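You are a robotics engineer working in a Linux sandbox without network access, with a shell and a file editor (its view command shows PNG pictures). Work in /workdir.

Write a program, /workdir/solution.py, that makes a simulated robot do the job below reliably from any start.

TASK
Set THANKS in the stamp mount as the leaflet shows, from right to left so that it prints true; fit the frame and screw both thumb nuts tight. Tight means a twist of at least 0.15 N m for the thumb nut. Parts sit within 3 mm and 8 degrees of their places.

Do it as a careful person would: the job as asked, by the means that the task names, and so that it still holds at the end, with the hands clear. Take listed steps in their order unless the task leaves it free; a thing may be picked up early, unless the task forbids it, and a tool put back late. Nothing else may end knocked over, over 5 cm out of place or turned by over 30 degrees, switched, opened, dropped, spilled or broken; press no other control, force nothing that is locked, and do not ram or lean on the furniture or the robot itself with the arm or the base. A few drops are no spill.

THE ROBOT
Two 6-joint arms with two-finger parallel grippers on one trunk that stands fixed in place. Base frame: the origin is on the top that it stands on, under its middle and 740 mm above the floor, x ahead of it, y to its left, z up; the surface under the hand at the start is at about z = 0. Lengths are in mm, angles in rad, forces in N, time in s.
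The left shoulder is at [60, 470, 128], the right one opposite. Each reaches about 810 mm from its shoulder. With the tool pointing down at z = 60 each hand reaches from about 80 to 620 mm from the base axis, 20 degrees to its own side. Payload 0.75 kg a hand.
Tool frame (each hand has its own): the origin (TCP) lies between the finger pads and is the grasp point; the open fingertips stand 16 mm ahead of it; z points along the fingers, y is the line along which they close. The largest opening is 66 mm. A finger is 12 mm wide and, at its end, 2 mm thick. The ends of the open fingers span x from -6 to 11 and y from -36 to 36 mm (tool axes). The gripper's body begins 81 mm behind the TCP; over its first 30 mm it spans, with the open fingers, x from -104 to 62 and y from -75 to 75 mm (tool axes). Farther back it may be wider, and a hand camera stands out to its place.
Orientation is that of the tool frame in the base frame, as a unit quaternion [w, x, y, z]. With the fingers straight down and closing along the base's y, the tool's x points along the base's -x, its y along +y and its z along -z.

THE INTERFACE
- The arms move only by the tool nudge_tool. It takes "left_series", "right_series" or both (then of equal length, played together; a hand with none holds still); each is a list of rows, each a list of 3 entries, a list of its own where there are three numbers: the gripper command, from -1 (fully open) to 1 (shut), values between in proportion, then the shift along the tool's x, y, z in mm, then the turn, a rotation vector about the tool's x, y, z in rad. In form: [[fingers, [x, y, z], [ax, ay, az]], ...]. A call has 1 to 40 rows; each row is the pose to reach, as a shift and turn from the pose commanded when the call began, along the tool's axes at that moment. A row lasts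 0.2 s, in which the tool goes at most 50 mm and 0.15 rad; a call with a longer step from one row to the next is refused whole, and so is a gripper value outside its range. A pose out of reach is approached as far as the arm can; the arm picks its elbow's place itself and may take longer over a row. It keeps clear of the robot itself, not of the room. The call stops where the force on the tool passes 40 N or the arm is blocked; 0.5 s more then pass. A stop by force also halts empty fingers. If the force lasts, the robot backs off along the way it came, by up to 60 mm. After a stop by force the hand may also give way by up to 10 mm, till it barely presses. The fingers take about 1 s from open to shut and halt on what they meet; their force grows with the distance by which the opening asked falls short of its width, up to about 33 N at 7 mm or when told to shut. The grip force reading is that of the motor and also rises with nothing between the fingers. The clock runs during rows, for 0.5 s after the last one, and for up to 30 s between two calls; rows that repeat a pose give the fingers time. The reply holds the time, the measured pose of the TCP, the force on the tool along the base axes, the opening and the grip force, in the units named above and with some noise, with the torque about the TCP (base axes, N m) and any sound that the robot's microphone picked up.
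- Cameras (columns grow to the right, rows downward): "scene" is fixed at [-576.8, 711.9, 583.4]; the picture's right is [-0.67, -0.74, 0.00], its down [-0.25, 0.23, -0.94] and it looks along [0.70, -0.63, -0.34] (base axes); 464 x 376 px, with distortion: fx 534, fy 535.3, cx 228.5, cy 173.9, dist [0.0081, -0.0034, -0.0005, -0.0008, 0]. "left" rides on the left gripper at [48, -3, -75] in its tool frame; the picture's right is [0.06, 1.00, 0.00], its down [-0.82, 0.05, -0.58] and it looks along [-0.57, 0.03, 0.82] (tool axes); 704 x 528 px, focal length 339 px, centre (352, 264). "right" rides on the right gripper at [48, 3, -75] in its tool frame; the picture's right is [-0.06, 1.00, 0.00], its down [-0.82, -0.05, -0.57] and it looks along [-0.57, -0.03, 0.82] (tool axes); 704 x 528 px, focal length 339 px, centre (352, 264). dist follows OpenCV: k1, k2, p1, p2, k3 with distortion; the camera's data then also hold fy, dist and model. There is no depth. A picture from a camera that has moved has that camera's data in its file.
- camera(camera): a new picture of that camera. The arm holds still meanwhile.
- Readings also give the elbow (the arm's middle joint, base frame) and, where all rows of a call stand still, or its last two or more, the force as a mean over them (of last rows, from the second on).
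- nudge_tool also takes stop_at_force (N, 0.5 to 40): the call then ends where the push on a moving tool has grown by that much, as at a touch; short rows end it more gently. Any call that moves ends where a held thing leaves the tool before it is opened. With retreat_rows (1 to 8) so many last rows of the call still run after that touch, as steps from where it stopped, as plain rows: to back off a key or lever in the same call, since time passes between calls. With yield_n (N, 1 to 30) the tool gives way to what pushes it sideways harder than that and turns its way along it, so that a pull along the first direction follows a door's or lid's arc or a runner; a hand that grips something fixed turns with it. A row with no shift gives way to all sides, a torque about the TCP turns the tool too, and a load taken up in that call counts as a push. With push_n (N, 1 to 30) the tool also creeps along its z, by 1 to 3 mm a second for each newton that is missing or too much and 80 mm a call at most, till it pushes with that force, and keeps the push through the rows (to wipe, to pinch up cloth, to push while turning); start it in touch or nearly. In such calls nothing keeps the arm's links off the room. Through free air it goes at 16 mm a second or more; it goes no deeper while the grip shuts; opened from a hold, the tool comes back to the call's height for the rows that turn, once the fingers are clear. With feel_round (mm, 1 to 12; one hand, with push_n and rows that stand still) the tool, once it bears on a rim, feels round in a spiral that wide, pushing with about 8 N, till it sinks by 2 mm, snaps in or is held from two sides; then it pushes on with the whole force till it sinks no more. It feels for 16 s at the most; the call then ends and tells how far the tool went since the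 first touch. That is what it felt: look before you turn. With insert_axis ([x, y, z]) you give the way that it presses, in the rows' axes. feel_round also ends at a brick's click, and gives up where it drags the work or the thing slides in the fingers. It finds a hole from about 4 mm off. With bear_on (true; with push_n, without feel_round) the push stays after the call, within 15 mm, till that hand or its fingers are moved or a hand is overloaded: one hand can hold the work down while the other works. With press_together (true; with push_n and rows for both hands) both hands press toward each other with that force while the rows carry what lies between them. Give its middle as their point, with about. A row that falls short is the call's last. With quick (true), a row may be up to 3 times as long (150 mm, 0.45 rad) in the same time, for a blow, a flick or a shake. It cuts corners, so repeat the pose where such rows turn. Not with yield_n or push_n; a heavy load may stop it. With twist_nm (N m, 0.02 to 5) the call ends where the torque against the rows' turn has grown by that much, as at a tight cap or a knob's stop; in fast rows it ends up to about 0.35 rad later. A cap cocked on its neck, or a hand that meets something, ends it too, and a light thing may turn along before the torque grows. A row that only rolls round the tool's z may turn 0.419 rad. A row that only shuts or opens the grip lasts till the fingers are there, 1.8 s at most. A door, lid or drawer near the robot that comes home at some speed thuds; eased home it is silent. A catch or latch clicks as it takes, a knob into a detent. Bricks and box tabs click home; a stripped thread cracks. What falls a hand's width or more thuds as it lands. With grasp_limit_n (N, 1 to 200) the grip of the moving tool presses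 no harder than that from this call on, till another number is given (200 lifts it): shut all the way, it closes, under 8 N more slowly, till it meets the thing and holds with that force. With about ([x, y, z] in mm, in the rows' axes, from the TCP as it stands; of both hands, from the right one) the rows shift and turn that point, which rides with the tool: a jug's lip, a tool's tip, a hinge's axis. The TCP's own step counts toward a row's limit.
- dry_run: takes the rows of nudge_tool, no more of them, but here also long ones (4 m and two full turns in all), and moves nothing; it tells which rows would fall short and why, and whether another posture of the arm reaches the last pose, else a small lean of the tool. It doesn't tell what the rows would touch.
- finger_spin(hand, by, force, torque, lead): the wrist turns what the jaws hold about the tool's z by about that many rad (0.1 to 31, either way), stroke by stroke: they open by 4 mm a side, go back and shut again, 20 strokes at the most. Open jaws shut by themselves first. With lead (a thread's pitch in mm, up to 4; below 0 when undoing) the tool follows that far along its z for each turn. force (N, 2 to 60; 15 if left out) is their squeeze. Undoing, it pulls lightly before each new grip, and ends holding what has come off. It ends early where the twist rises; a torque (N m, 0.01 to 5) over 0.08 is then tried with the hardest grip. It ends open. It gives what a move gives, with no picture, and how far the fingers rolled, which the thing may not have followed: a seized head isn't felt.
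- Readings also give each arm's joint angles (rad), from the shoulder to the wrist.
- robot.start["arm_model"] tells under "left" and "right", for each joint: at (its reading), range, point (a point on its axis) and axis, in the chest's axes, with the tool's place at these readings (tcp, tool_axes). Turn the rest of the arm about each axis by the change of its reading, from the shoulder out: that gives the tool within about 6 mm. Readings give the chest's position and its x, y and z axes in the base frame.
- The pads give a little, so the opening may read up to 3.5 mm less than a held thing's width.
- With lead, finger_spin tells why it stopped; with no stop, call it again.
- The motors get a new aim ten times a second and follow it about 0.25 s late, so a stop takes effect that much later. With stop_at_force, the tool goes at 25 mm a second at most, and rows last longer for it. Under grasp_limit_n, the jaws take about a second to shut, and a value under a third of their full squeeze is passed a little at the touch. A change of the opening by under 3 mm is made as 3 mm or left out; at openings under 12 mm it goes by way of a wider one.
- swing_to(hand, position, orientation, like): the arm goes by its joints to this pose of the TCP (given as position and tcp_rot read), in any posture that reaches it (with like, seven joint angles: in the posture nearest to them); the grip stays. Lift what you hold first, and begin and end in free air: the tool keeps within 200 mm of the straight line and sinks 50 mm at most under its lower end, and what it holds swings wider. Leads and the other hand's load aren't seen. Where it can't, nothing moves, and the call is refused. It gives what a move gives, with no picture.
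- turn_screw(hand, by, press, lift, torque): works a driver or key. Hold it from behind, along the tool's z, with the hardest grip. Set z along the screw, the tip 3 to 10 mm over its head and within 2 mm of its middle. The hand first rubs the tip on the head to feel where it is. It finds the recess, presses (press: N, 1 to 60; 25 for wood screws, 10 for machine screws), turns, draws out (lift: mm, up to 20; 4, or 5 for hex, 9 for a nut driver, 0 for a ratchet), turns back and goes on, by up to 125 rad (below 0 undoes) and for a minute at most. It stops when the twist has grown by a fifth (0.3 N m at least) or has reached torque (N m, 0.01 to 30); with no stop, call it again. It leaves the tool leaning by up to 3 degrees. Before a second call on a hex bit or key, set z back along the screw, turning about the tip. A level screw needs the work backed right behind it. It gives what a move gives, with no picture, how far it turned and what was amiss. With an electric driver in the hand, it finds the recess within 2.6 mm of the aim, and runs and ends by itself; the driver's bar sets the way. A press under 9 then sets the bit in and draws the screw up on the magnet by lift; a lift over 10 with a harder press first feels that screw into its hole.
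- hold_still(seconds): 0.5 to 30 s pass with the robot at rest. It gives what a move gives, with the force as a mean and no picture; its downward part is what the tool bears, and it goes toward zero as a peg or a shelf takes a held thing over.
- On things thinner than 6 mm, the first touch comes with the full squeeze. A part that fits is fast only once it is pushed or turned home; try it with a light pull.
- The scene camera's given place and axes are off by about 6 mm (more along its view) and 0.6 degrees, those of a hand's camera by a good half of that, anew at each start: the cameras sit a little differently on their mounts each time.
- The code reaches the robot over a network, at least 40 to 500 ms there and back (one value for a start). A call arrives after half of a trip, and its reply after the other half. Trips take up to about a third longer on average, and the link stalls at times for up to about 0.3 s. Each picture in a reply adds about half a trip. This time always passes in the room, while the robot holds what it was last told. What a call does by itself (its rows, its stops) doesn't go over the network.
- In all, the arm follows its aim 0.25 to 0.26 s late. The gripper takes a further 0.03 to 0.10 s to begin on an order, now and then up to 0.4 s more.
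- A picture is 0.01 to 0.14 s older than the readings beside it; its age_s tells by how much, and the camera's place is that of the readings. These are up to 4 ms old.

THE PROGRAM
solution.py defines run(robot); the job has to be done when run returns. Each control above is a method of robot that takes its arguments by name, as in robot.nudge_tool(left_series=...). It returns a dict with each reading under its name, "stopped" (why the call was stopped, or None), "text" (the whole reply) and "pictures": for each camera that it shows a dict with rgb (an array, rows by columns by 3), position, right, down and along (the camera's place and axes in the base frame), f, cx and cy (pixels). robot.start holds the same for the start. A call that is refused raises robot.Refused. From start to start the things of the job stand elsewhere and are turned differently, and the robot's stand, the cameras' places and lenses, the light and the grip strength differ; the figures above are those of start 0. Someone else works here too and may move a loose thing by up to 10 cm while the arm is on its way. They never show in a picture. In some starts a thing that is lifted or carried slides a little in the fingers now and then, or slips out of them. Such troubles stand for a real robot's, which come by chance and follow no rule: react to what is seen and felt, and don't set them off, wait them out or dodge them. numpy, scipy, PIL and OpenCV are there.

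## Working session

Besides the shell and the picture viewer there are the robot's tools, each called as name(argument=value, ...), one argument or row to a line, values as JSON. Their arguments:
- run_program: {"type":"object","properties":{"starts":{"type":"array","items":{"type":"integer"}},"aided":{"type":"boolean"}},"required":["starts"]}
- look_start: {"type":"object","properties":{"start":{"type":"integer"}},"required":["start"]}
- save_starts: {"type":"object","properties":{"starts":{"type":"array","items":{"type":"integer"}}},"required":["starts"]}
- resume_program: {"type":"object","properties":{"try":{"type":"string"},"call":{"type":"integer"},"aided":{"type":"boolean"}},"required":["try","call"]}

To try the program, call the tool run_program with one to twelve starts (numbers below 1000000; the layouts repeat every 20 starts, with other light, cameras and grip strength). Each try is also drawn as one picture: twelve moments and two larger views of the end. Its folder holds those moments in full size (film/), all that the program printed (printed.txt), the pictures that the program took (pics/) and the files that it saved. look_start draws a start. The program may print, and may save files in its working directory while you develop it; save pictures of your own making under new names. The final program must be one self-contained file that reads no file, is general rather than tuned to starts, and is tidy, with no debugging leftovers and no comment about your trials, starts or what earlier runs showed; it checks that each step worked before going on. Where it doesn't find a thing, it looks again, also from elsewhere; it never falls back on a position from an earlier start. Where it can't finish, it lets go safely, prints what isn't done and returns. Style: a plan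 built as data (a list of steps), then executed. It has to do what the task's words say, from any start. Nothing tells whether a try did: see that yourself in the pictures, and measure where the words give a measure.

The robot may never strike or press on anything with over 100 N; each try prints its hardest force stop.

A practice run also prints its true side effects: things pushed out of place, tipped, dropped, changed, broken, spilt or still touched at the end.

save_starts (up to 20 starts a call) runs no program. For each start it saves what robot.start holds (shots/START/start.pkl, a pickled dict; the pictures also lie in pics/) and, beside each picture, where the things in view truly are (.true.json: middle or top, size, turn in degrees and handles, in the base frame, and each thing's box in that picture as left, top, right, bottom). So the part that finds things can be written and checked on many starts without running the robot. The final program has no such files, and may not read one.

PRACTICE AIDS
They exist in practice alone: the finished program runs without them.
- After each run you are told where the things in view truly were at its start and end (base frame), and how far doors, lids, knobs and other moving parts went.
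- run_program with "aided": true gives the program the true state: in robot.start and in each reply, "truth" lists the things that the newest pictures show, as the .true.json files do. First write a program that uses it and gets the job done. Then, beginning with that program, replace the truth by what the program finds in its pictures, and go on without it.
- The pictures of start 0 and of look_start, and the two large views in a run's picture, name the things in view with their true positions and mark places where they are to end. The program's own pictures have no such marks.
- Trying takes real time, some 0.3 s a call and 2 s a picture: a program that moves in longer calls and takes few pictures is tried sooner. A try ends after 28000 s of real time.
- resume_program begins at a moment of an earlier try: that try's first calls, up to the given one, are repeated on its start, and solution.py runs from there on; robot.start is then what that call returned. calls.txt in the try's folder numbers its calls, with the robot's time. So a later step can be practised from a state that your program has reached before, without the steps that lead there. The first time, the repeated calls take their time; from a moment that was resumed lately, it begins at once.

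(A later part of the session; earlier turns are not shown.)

View /workdir/dev/m_scene.png

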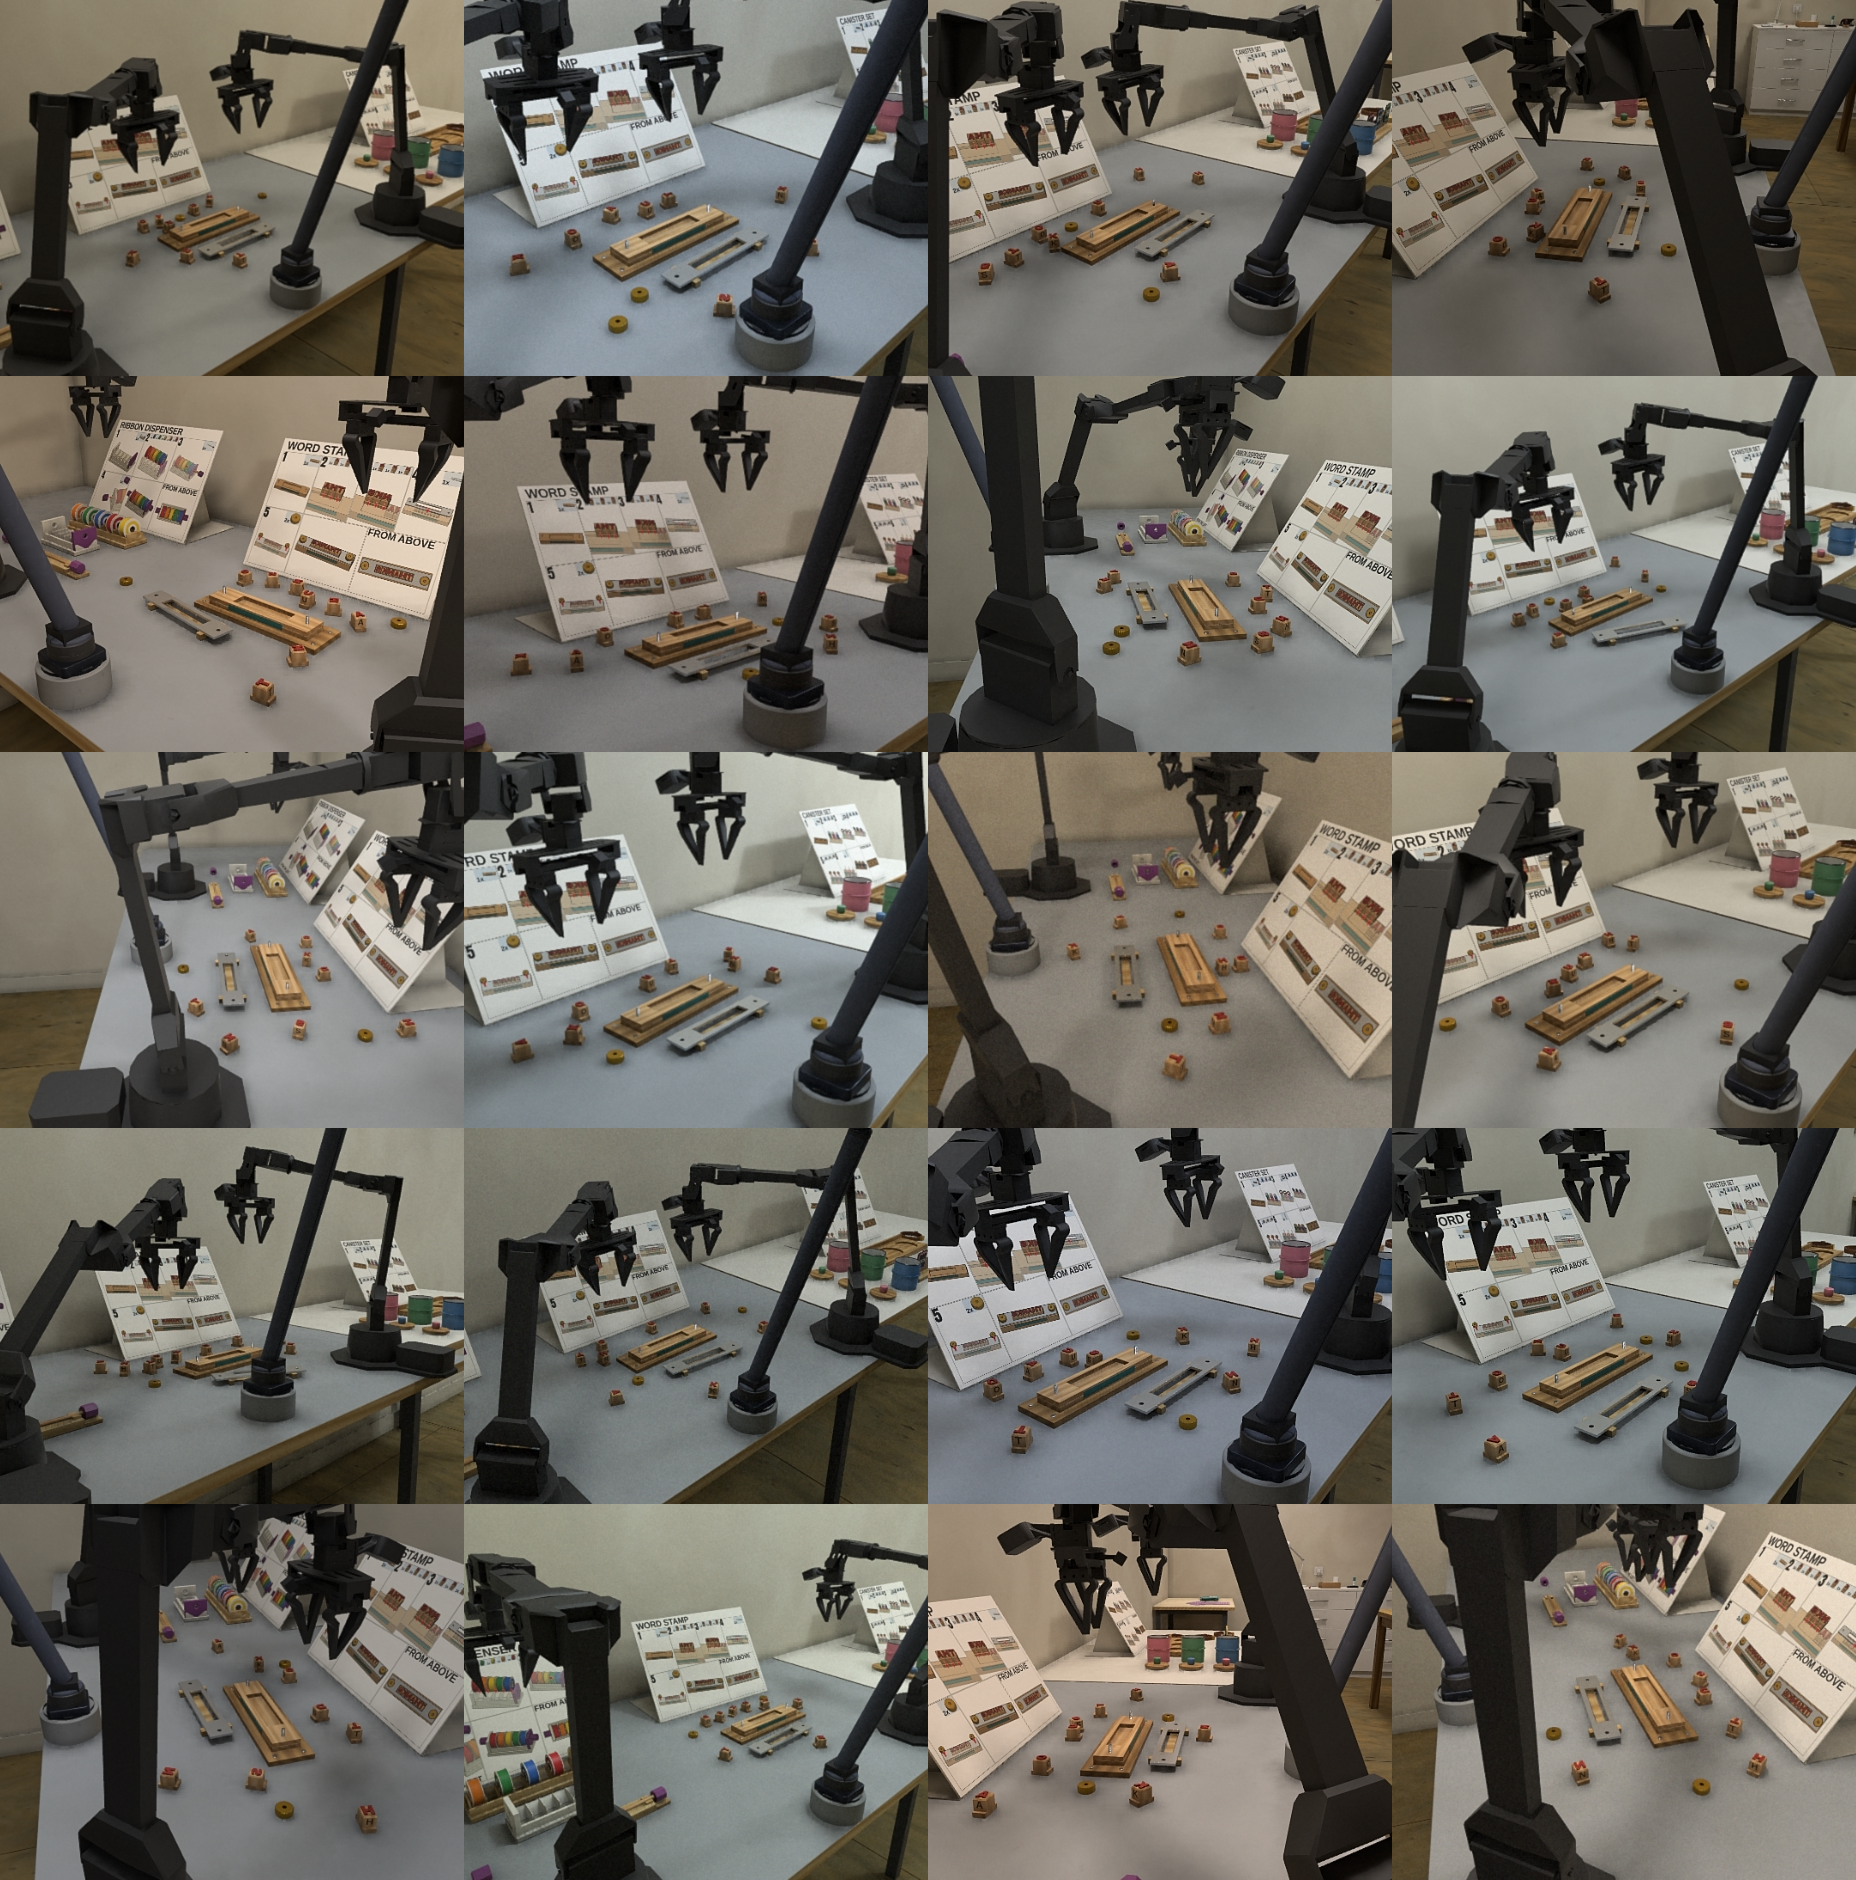

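View /workdir/dev/m_right.png

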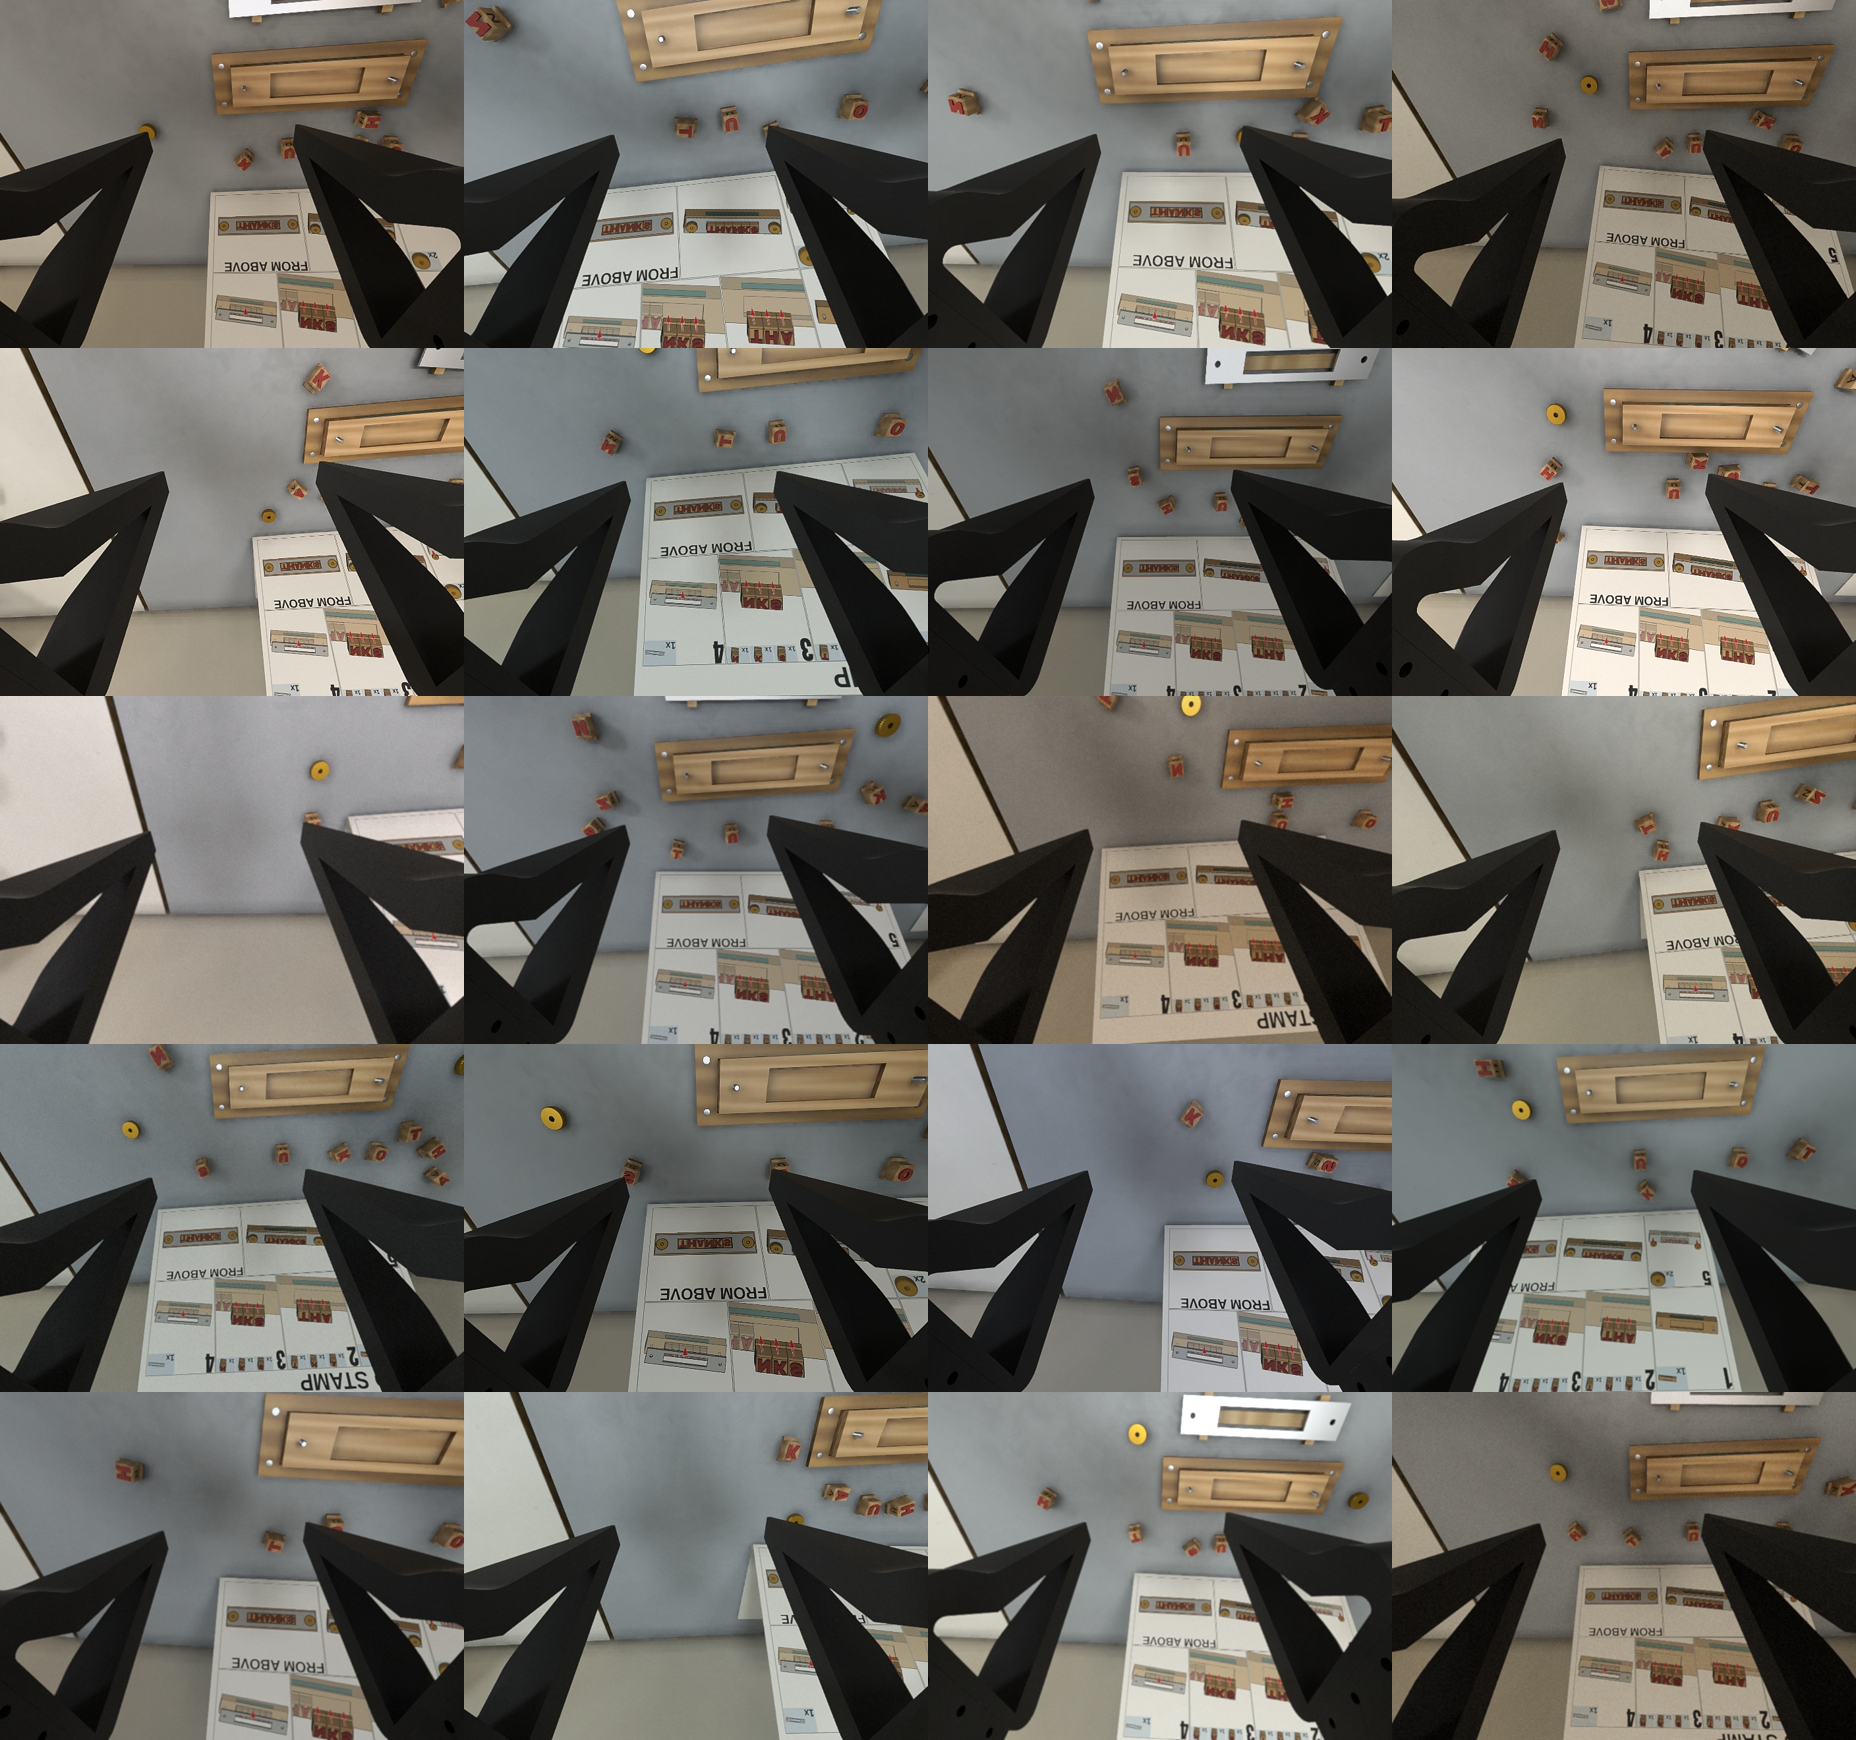

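```bash
cd /workdir; cat > dev/base.py <<'E'
import numpy as np, pickle, time, cv2
from scipy.spatial.transform import Rotation as Rot
def qR(q): return Rot.from_quat([q[1],q[2],q[3],q[0]]).as_matrix()
DOWN=np.array([[-1.,0,0],[0,1,0],[0,0,-1]])
def Rz(a): return Rot.from_rotvec([0,0,a]).as_matrix()
def Ry(a): return Rot.from_rotvec([0,a,0]).as_matrix()
def Rx(a): return Rot.from_rotvec([a,0,0]).as_matrix()
class B:
    def __init__(s,robot):
        s.r=robot; s.last=robot.start; s.g={'left':-1,'right':-1}; s.log=[]; s.truth=robot.start.get('truth')
    def pose(s,h): return np.array(s.last[h+'_position'],float), qR(s.last[h+'_tcp_rot'])
    def note(s,kind,rep,**kw):
        s.last={**s.last,**rep}
        if rep.get('truth'): s.truth=rep['truth']
        s.log.append((kind,kw,rep))
    def nudge(s,h,rows,**kw):
        rep=s.r.nudge_tool(**{h+'_series':rows},**kw); s.note('nudge',rep,h=h,rows=rows,**kw); return rep
    def go(s,h,p,R,g=None,step=30,**kw):
        p0,R0=s.pose(h)
        if g is not None: s.g[h]=g
        d=R0.T@(np.array(p,float)-p0); w=Rot.from_matrix(R0.T@R).as_rotvec()
        n=int(max(1,np.ceil(np.linalg.norm(d)/step),np.ceil(np.linalg.norm(w)/0.12)))
        rows=[[s.g[h],(d*k/n).tolist(),(w*k/n).tolist()] for k in range(1,n+1)]
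        rows+=[rows[-1]]
        rep=s.nudge(h,rows,**kw)
        p1,R1=s.pose(h)
        print('go',h,np.round(p,1),'err',np.round(p1-p,1),np.round(np.degrees(Rot.from_matrix(R1@R.T).as_rotvec()),2),'F',rep[h+'_ft_force'],rep['stopped'],'t',rep['time_s'],list(rep.get('pictures',{})))
        return rep
    def cam(s,c):
        rep=s.r.camera(camera=c); s.note('cam',rep,c=c); return rep
    def save(s): pickle.dump(s.log,open('log.pkl','wb'))
E
cat dev/base.py > solution.py; cat >> solution.py <<'E'
def run(robot):
    b=B(robot)
    print(type(robot), [x for x in dir(robot) if not x.startswith('_')])
    print(b.truth)
    r=b.go('left',[250,330,250],DOWN)
    print(r['text'],list(r))
    b.go('right',[330,-70,200],DOWN)
    r=b.cam('right'); print(r['text'],list(r))
    # leaflet
    b.go('right',[480,-130,150],Ry(-0.45)@DOWN); b.cam('right')
    b.go('right',[480,-20,150],Ry(-0.45)@DOWN); b.cam('right')
    b.go('right',[480,80,150],Ry(-0.45)@DOWN); b.cam('right')
    b.go('right',[520,-130,230],Ry(-0.45)@DOWN); b.cam('right')
    b.go('right',[520,-20,230],Ry(-0.45)@DOWN); b.cam('right')
    b.go('right',[520,80,230],Ry(-0.45)@DOWN); b.cam('right')
    # mount
    b.go('right',[335,-70,150],DOWN); b.cam('right')
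    b.go('right',[335,-70,90],DOWN); b.cam('right')
    b.go('right',[335,-70,60],DOWN); b.cam('right')
    b.go('right',[335,-150,70],DOWN); b.cam('right')
    b.go('right',[237,-70,90],DOWN); b.cam('right')
    b.go('right',[237,-70,50],DOWN); b.cam('right')
    b.go('right',[159,-1,70],DOWN); b.cam('right')
    b.go('right',[159,-1,50],Rz(np.pi/2)@DOWN); b.cam('right')
    b.go('right',[250,-200,120],DOWN)
    b.go('right',[398,-317,70],DOWN); b.cam('right')
    b.go('right',[398,-317,35],DOWN); b.cam('right')
    b.go('right',[398,-317,100],DOWN)
    b.save()
E
```

```text
(no output)
```

run_program(
  starts=[0],
  aided=true,
)

```text
start 0: the program ran to its end; ended at 50 s after 37 calls; force stops 0; side effects: none; picture: runs/002_start0/film.png
truly, at the start (base frame, mm): letter t block middle [159.0, -1.0, 14.0], turned 92.0 degrees; letter h block middle [392.0, 15.0, 14.0], turned 175.0 degrees; letter a block middle [437.0, 14.0, 14.0], turned 64.0 degrees; letter n block middle [452.0, -166.0, 14.0], turned 43.0 degrees; letter k block middle [319.0, 167.0, 14.0], turned 24.0 degrees; letter s block middle [248.0, 73.0, 14.0], turned -71.0 degrees; metal frame middle [237.0, -70.0, 14.0], turned -90.0 degrees; thumb nut middle [433.0, -49.0, 6.0], turned 167.0 degrees; thumb nut middle [398.0, -317.0, 6.0], turned -98.0 degrees; letter o block middle [439.0, 60.0, 14.0], turned -94.0 degrees; stamp mount middle [335.0, -70.0, 20.0], turned -90.0 degrees; letter u block middle [435.0, -96.0, 14.0], turned -87.0 degrees; frame rest middle [237.0, -70.0, 6.0], turned -90.0 degrees; leaflet middle [616.0, -20.0, 133.0], turned -89.0 degrees; wooden rod middle [238.0, 436.0, 20.0], turned 90.0 degrees; yellow ribbon spool middle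 [442.0, 436.0, 42.0], turned 0.0 degrees
truly, at the end (base frame, mm): letter t block middle [159.0, -1.0, 14.0], turned 92.0 degrees; letter h block middle [392.0, 15.0, 14.0], turned 175.0 degrees; letter a block middle [437.0, 14.0, 14.0], turned 64.0 degrees; letter n block middle [452.0, -166.0, 14.0], turned 43.0 degrees; letter k block middle [319.0, 167.0, 14.0], turned 24.0 degrees; letter s block middle [248.0, 73.0, 14.0], turned -71.0 degrees; metal frame middle [237.0, -70.0, 14.0], turned -90.0 degrees; thumb nut middle [433.0, -49.0, 6.0], turned 167.0 degrees; thumb nut middle [474.0, -314.0, 6.0], turned -89.0 degrees; wooden rod middle [238.0, 436.0, 20.0], turned 90.0 degrees; letter u block middle [435.0, -96.0, 14.0], turned -87.0 degrees; rod rest middle [238.0, 433.0, 11.0], turned -90.0 degrees; stamp mount middle [335.0, -70.0, 20.0], turned -90.0 degrees; yellow ribbon spool middle [442.0, 436.0, 42.0], turned 0.0 degrees; frame rest middle [237.0, -70.0, 6.0], turned -90.0 degrees; dispenser cradle middle [335.0, 540.0, 29.0], turned -90.0 degrees
e tool's z of: [3.665, -2.443]
chest position: [0.1, 0.1, 128.1]
chest axes: [[1.0, 0.0, 0.0], [0.0, 1.0, 0.0], [0.0, 0.0, 1.0]] ['stopped', 'text', 'time_s', 'left_position', 'left_tcp_rot', 'left_ft_force', 'left_moment', 'left_width', 'left_grasp_force', 'left_joint angles', 'left_elbow', 'right_position', 'right_tcp_rot', 'right_ft_force', 'right_moment', 'right_width', 'right_grasp_force', 'right_joint angles', 'right_elbow', "left joints allow a turn about the tool's z of", 'chest position', 'chest axes', 'truth', 'pictures']
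go right [330 -70 200] err [-1.7 -3.5  3.8] [-0.11 -0.11 -0.23] F [-7.9, -12.1, -6.0] None t 4.4 []
taken ['stopped', 'text', 'taken', 'truth', 'pictures']
go right [ 480 -130  150] err [0.  5.3 3.6] [0.4  0.13 0.33] F [0.7, 1.5, 4.1] None t 7.2 []
go right [480 -20 150] err [ 0.5 -3.5 -2.9] [-0.11  0.24 -0.03] F [-14.0, -17.2, -5.6] None t 9.6 []
go right [480  80 150] err [  0.6 -87.   -6.9] [-0.64  0.49  0.21] F [-3.2, -4.7, 0.2] None t 11.3 []
go right [ 520 -130  230] err [  1.4   6.3 -17.3] [-0.64  0.6  -0.27] F [11.9, 11.7, 2.7] None t 14.1 []
go right [520 -20 230] err [ -1.2 -66.7   8.3] [ 0.58 -0.46  0.02] F [-4.4, -4.1, -1.1] None t 16.1 []
go right [520  80 230] err [  -1.9 -165.4   10.4] [ 0.72 -0.82 -0.07] F [-3.0, -3.8, 0.2] None t 17.7 []
go right [335 -70 150] err [  3.5   2.9 -15.3] [-1.38  0.46 -0.23] F [7.3, 11.2, 0.7] None t 20.8 []
go right [335 -70  90] err [-2.2  0.   0.5] [-0.11  0.46  0.23] F [8.6, 12.4, 0.0] None t 22.8 []
go right [335 -70  60] err [ 1.2  3.3 15.8] [ 1.95 -1.26 -0.11] F [1.6, 3.1, 4.4] None t 24.8 []
go right [ 335 -150   70] err [ -1.1  -0.6 -13.6] [-1.37  1.15  0.23] F [7.3, 9.1, -1.4] None t 27.0 []
go right [237 -70  90] err [ 0.2 -1.2  4.6] [ 0.11 -0.46 -0.11] F [-2.3, -4.8, -4.4] None t 29.6 []
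go right [237 -70  50] err [ 1.8  2.7 12.8] [ 1.26 -1.03  0.  ] F [0.7, 2.1, 3.6] None t 31.6 []
go right [159  -1  70] err [ 1.6 -3.4 -5.4] [-0.34  0.11 -0.34] F [-2.5, -11.3, -1.1] None t 34.0 []
go right [159  -1  50] err [-2.1  2.6  3.8] [ 0.16 -0.    0.  ] F [1.6, 2.3, 3.6] None t 38.4 []
go right [ 250 -200  120] err [ 0.  4. -9.] [-0.46  0.46  0.69] F [4.6, 7.5, -1.4] None t 42.8 []
go right [ 398 -317   70] err [-4.7 -6.   4.4] [ 0.34  0.34 -0.46] F [-8.1, -2.5, 0.1] None t 45.3 []
go right [ 398 -317   35] err [4.6 1.3 3.1] [ 0.57 -0.34  0.  ] F [0.5, 0.0, 3.8] None t 47.3 []
go right [ 398 -317  100] err [ -4.3  -2.2 -14.6] [-0.57  1.72 -0.11] F [0.3, -0.1, -5.9] None t 49.5 []
```

```bash
cd /workdir; ls -R runs/002_start0 | head -100; cut -c1-600 runs/002_start0/printed.txt | head -40; cat runs/002_start0/calls.txt | cut -c1-300| head
```

```text
runs/002_start0:
calls.txt
film
film.png
log.pkl
pics
printed.txt
solution.py

runs/002_start0/film:
00_0s.png
01_7s.png
02_7s.png
03_14s.png
04_21s.png
05_27s.png
06_27s.png
07_34s.png
08_43s.png
09_50s.png
10_50s.png
11_50s.png

runs/002_start0/pics:
000_left.json
000_left.png
000_right.json
000_right.png
000_scene.json
000_scene.png
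003_right.json
003_right.png
006_right.json
006_right.png
008_right.json
008_right.png
010_right.json
010_right.png
013_right.json
013_right.png
015_right.json
015_right.png
017_right.json
017_right.png
020_right.json
020_right.png
022_right.json
022_right.png
024_right.json
024_right.png
027_right.json
027_right.png
029_right.json
029_right.png
031_right.json
031_right.png
034_right.json
034_right.png
036_right.json
036_right.png
040_right.json
040_right.png
042_right.json
042_right.png
<class '__main__.Robot'> ['Refused', 'start']
[{'name': 'letter t block', 'centre': [159.0, -1.0, 14.0], 'size': [19.0, 30.0, 28.0], 'yaw': 92.0, 'tilt': 0, 'foot_top_z': [0.0, 29.0]}, {'name': 'letter h block', 'centre': [392.0, 15.0, 14.0], 'size': [19.0, 30.0, 28.0], 'yaw': 175.0, 'tilt': 0, 'foot_top_z': [0.0, 29.0]}, {'name': 'letter a block', 'centre': [437.0, 14.0, 14.0], 'size': [19.0, 30.0, 28.0], 'yaw': 64.0, 'tilt': 0, 'foot_top_z': [0.0, 29.0]}, {'name': 'letter n block', 'centre': [452.0, -166.0, 14.0], 'size': [19.0, 30.0, 28.0], 'yaw': 43.0, 'tilt': 0, 'foot_top_z': [0.0, 29.0]}, {'name': 'letter k block', 'centre': [319.0,
go left [250 330 250] err [ 3.8 -1.8 -1.4] [-0.34  0.   -0.23] F [5.4, -5.4, 3.2] None t 2.6 []
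time_s: 2.6
left_position: [253.8, 328.2, 248.6]
left_tcp_rot: [0.0, 0.002, 1.0, -0.003]
left_ft_force: [5.4, -5.4, 3.2]
left_moment: [-0.11, -0.25, 0.01]
left_width: 66.0
left_grasp_force: 0.1
left_joint angles: [0.628, -0.393, 0.0, 1.895, 0.003, 1.637, 0.625]
left_elbow: [12.2, 505.2, 428.1]
right_position: [312.4, -167.4, 256.6]
right_tcp_rot: [-0.003, 0.0, 1.0, -0.004]
right_ft_force: [-0.7, -1.0, -0.3]
right_moment: [0.09, -0.03, 0.02]
right_width: 66.0
right_grasp_force: 0.1
right_joint angles: [0.876, 0.133, 0.0, 1.307, -0.002, 1.712, 0.876]
right_elbow: [123.0, -393.9, 418.1]
left joints allow a turn about the tool's z of: [3.665, -2.443]
chest position: [0.1, 0.1, 128.1]
chest axes: [[1.0, 0.0, 0.0], [0.0, 1.0, 0.0], [0.0, 0.0, 1.0]] ['stopped', 'text', 'time_s', 'left_position', 'left_tcp_rot', 'left_ft_force', 'left_moment', 'left_width', 'left_grasp_force', 'left_joint angles', 'left_elbow', 'right_position', 'right_tcp_rot', 'right_ft_force', 'right_moment', 'right_width', 'right_grasp_force', 'right_joint angles', 'right_elbow', "left joints allow a turn about the tool's z of", 'chest position', 'chest axes', 'truth', 'pictures']
go right [330 -70 200] err [-1.7 -3.5  3.8] [-0.11 -0.11 -0.23] F [-7.9, -12.1, -6.0] None t 4.4 []
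taken ['stopped', 'text', 'taken', 'truth', 'pictures']
go right [ 480 -130  150] err [0.  5.3 3.6] [0.4  0.13 0.33] F [0.7, 1.5, 4.1] None t 7.2 []
go right [480 -20 150] err [ 0.5 -3.5 -2.9] [-0.11  0.24 -0.03] F [-14.0, -17.2, -5.6] None t 9.6 []
go right [480  80 150] err [  0.6 -87.   -6.9] [-0.64  0.49  0.21] F [-3.2, -4.7, 0.2] None t 11.3 []
go right [ 520 -130  230] err [  1.4   6.3 -17.3] [-0.64  0.6  -0.27] F [11.9, 11.7, 2.7] None t 14.1 []
go right [520 -20 230] err [ -1.2 -66.7   8.3] [ 0.58 -0.46  0.02] F [-4.4, -4.1, -1.1] None t 16.1 []
go right [520  80 230] err [  -1.9 -165.4   10.4] [ 0.72 -0.82 -0.07] F [-3.0, -3.8, 0.2] None t 17.7 []
go right [335 -70 150] err [  3.5   2.9 -15.3] [-1.38  0.46 -0.23] F [7.3, 11.2, 0.7] None t 20.8 []
go right [335 -70  90] err [-2.2  0.   0.5] [-0.11  0.46  0.23] F [8.6, 12.4, 0.0] None t 22.8 []
go right [335 -70  60] err [ 1.2  3.3 15.8] [ 1.95 -1.26 -0.11] F [1.6, 3.1, 4.4] None t 24.8 []
go right [ 335 -150   70] err [ -1.1  -0.6 -13.6] [-1.37  1.15  0.23] F [7.3, 9.1, -1.4] None t 27.0 []
go right [237 -70  90] err [ 0.2 -1.2  4.6] [ 0.11 -0.46 -0.11] F [-2.3, -4.8, -4.4] None t 29.6 []
go right [237 -70  50] err [ 1.8  2.7 12.8] [ 1.26 -1.03  0.  ] F [0.7, 2.1, 3.6] None t 31.6 []
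go right [159  -1  70] err [ 1.6 -3.4 -5.4] [-0.34  0.11 -0.34] F [-2.5, -11.3, -1.1] None t 34.0 []
go right [159  -1  50] err [-2.1  2.6  3.8] [ 0.16 -0.    0.  ] F [1.6, 2.3, 3.6] None t 38.4 []
go right [ 250 -200  120] err [ 0.  4. -9.] [-0.46  0.46  0.69] F [4.6, 7.5, -1.4] None t 42.8 []
1 2.6 s nudge_tool
2 4.4 s nudge_tool
3 4.8 s camera
4 7.2 s nudge_tool
5 7.6 s camera
6 9.6 s nudge_tool
7 10.0 s camera
8 11.3 s nudge_tool
9 11.7 s camera
10 14.1 s nudge_tool
```

View /workdir/runs/002_start0/film.png

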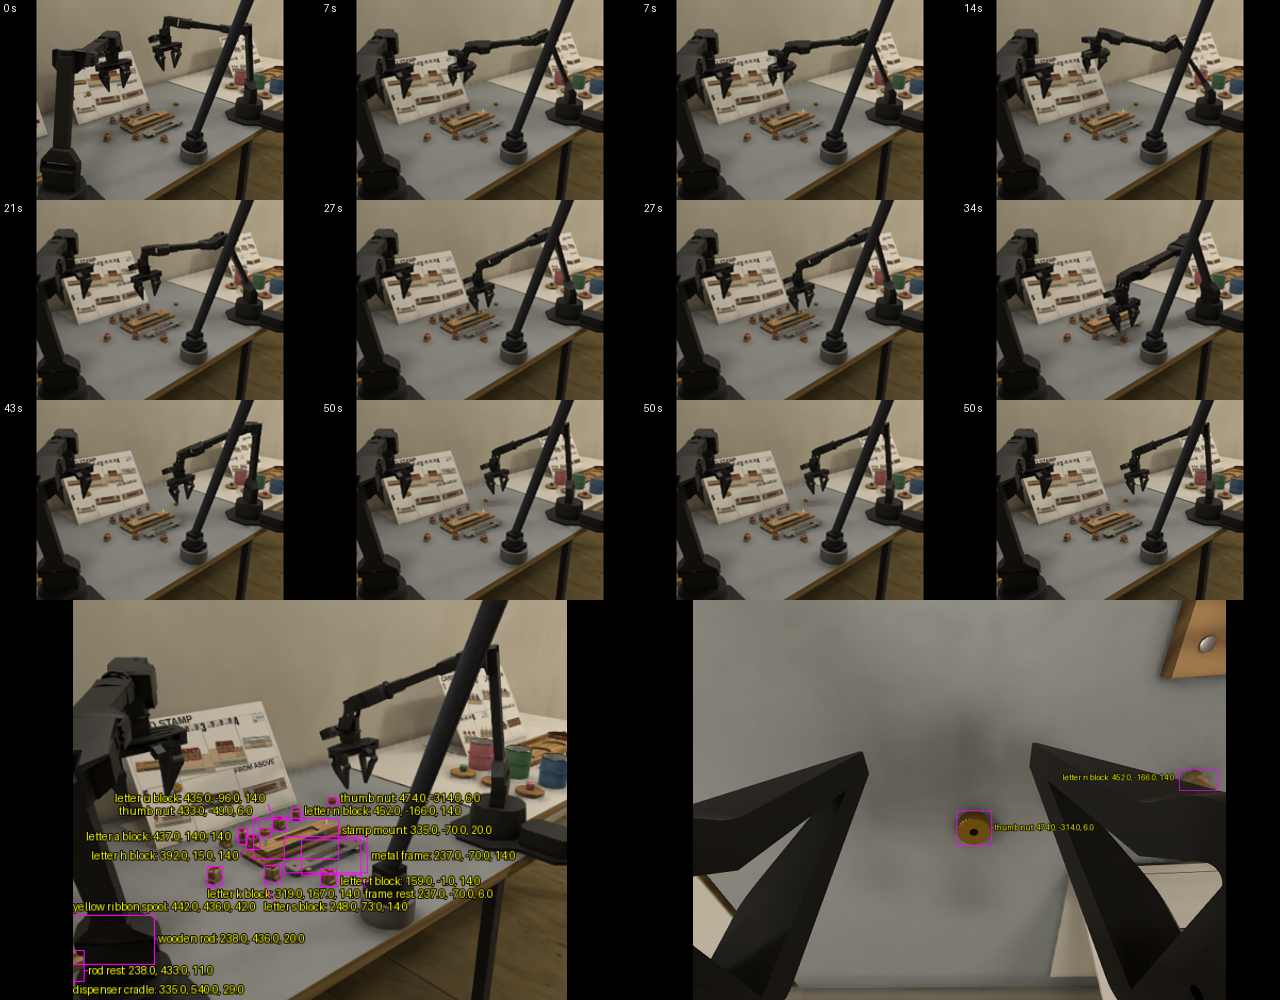

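```bash
cd /workdir; cat > dev/mont.py <<'E'
import sys
from PIL import Image, ImageDraw
def mont(files,out,cols=3,rot=False,scale=1.0,crop=None):
    ims=[Image.open(f).convert('RGB') for f in files]
    if crop: ims=[i.crop(crop) for i in ims]
    if rot: ims=[i.rotate(180) for i in ims]
    w,h=int(max(i.size[0] for i in ims)*scale),int(max(i.size[1] for i in ims)*scale)
    M=Image.new('RGB',(w*cols,h*((len(ims)+cols-1)//cols)))
    for k,im in enumerate(ims):
        im=im.resize((int(im.size[0]*scale),int(im.size[1]*scale)),Image.BICUBIC)
        ImageDraw.Draw(im).text((3,3),files[k].split('/')[-1],fill=(0,255,0))
        M.paste(im,((k%cols)*w,(k//cols)*h))
    M.save(out)
if __name__=='__main__':
    import argparse
    a=argparse.ArgumentParser(); a.add_argument('files',nargs='+'); a.add_argument('-o',default='/workdir/dev/m.png'); a.add_argument('-c',type=int,default=3); a.add_argument('-r',action='store_true'); a.add_argument('-s',type=float,default=1); a.add_argument('--crop')
    a=a.parse_args(); mont(a.files,a.o,a.c,a.r,a.s,tuple(map(int,a.crop.split(','))) if a.crop else None)
E
P=runs/002_start0/pics; python3 dev/mont.py -r -c 2 $P/006_right.png $P/008_right.png $P/013_right.png $P/015_right.png -s 1.3 -o dev/m1.png;  python3 dev/mont.py -c 3 $P/0{20,22,24,27,29,31,34,36,40}_right.png -o dev/m2.png -s 0.9
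```

```text
(no output)
```

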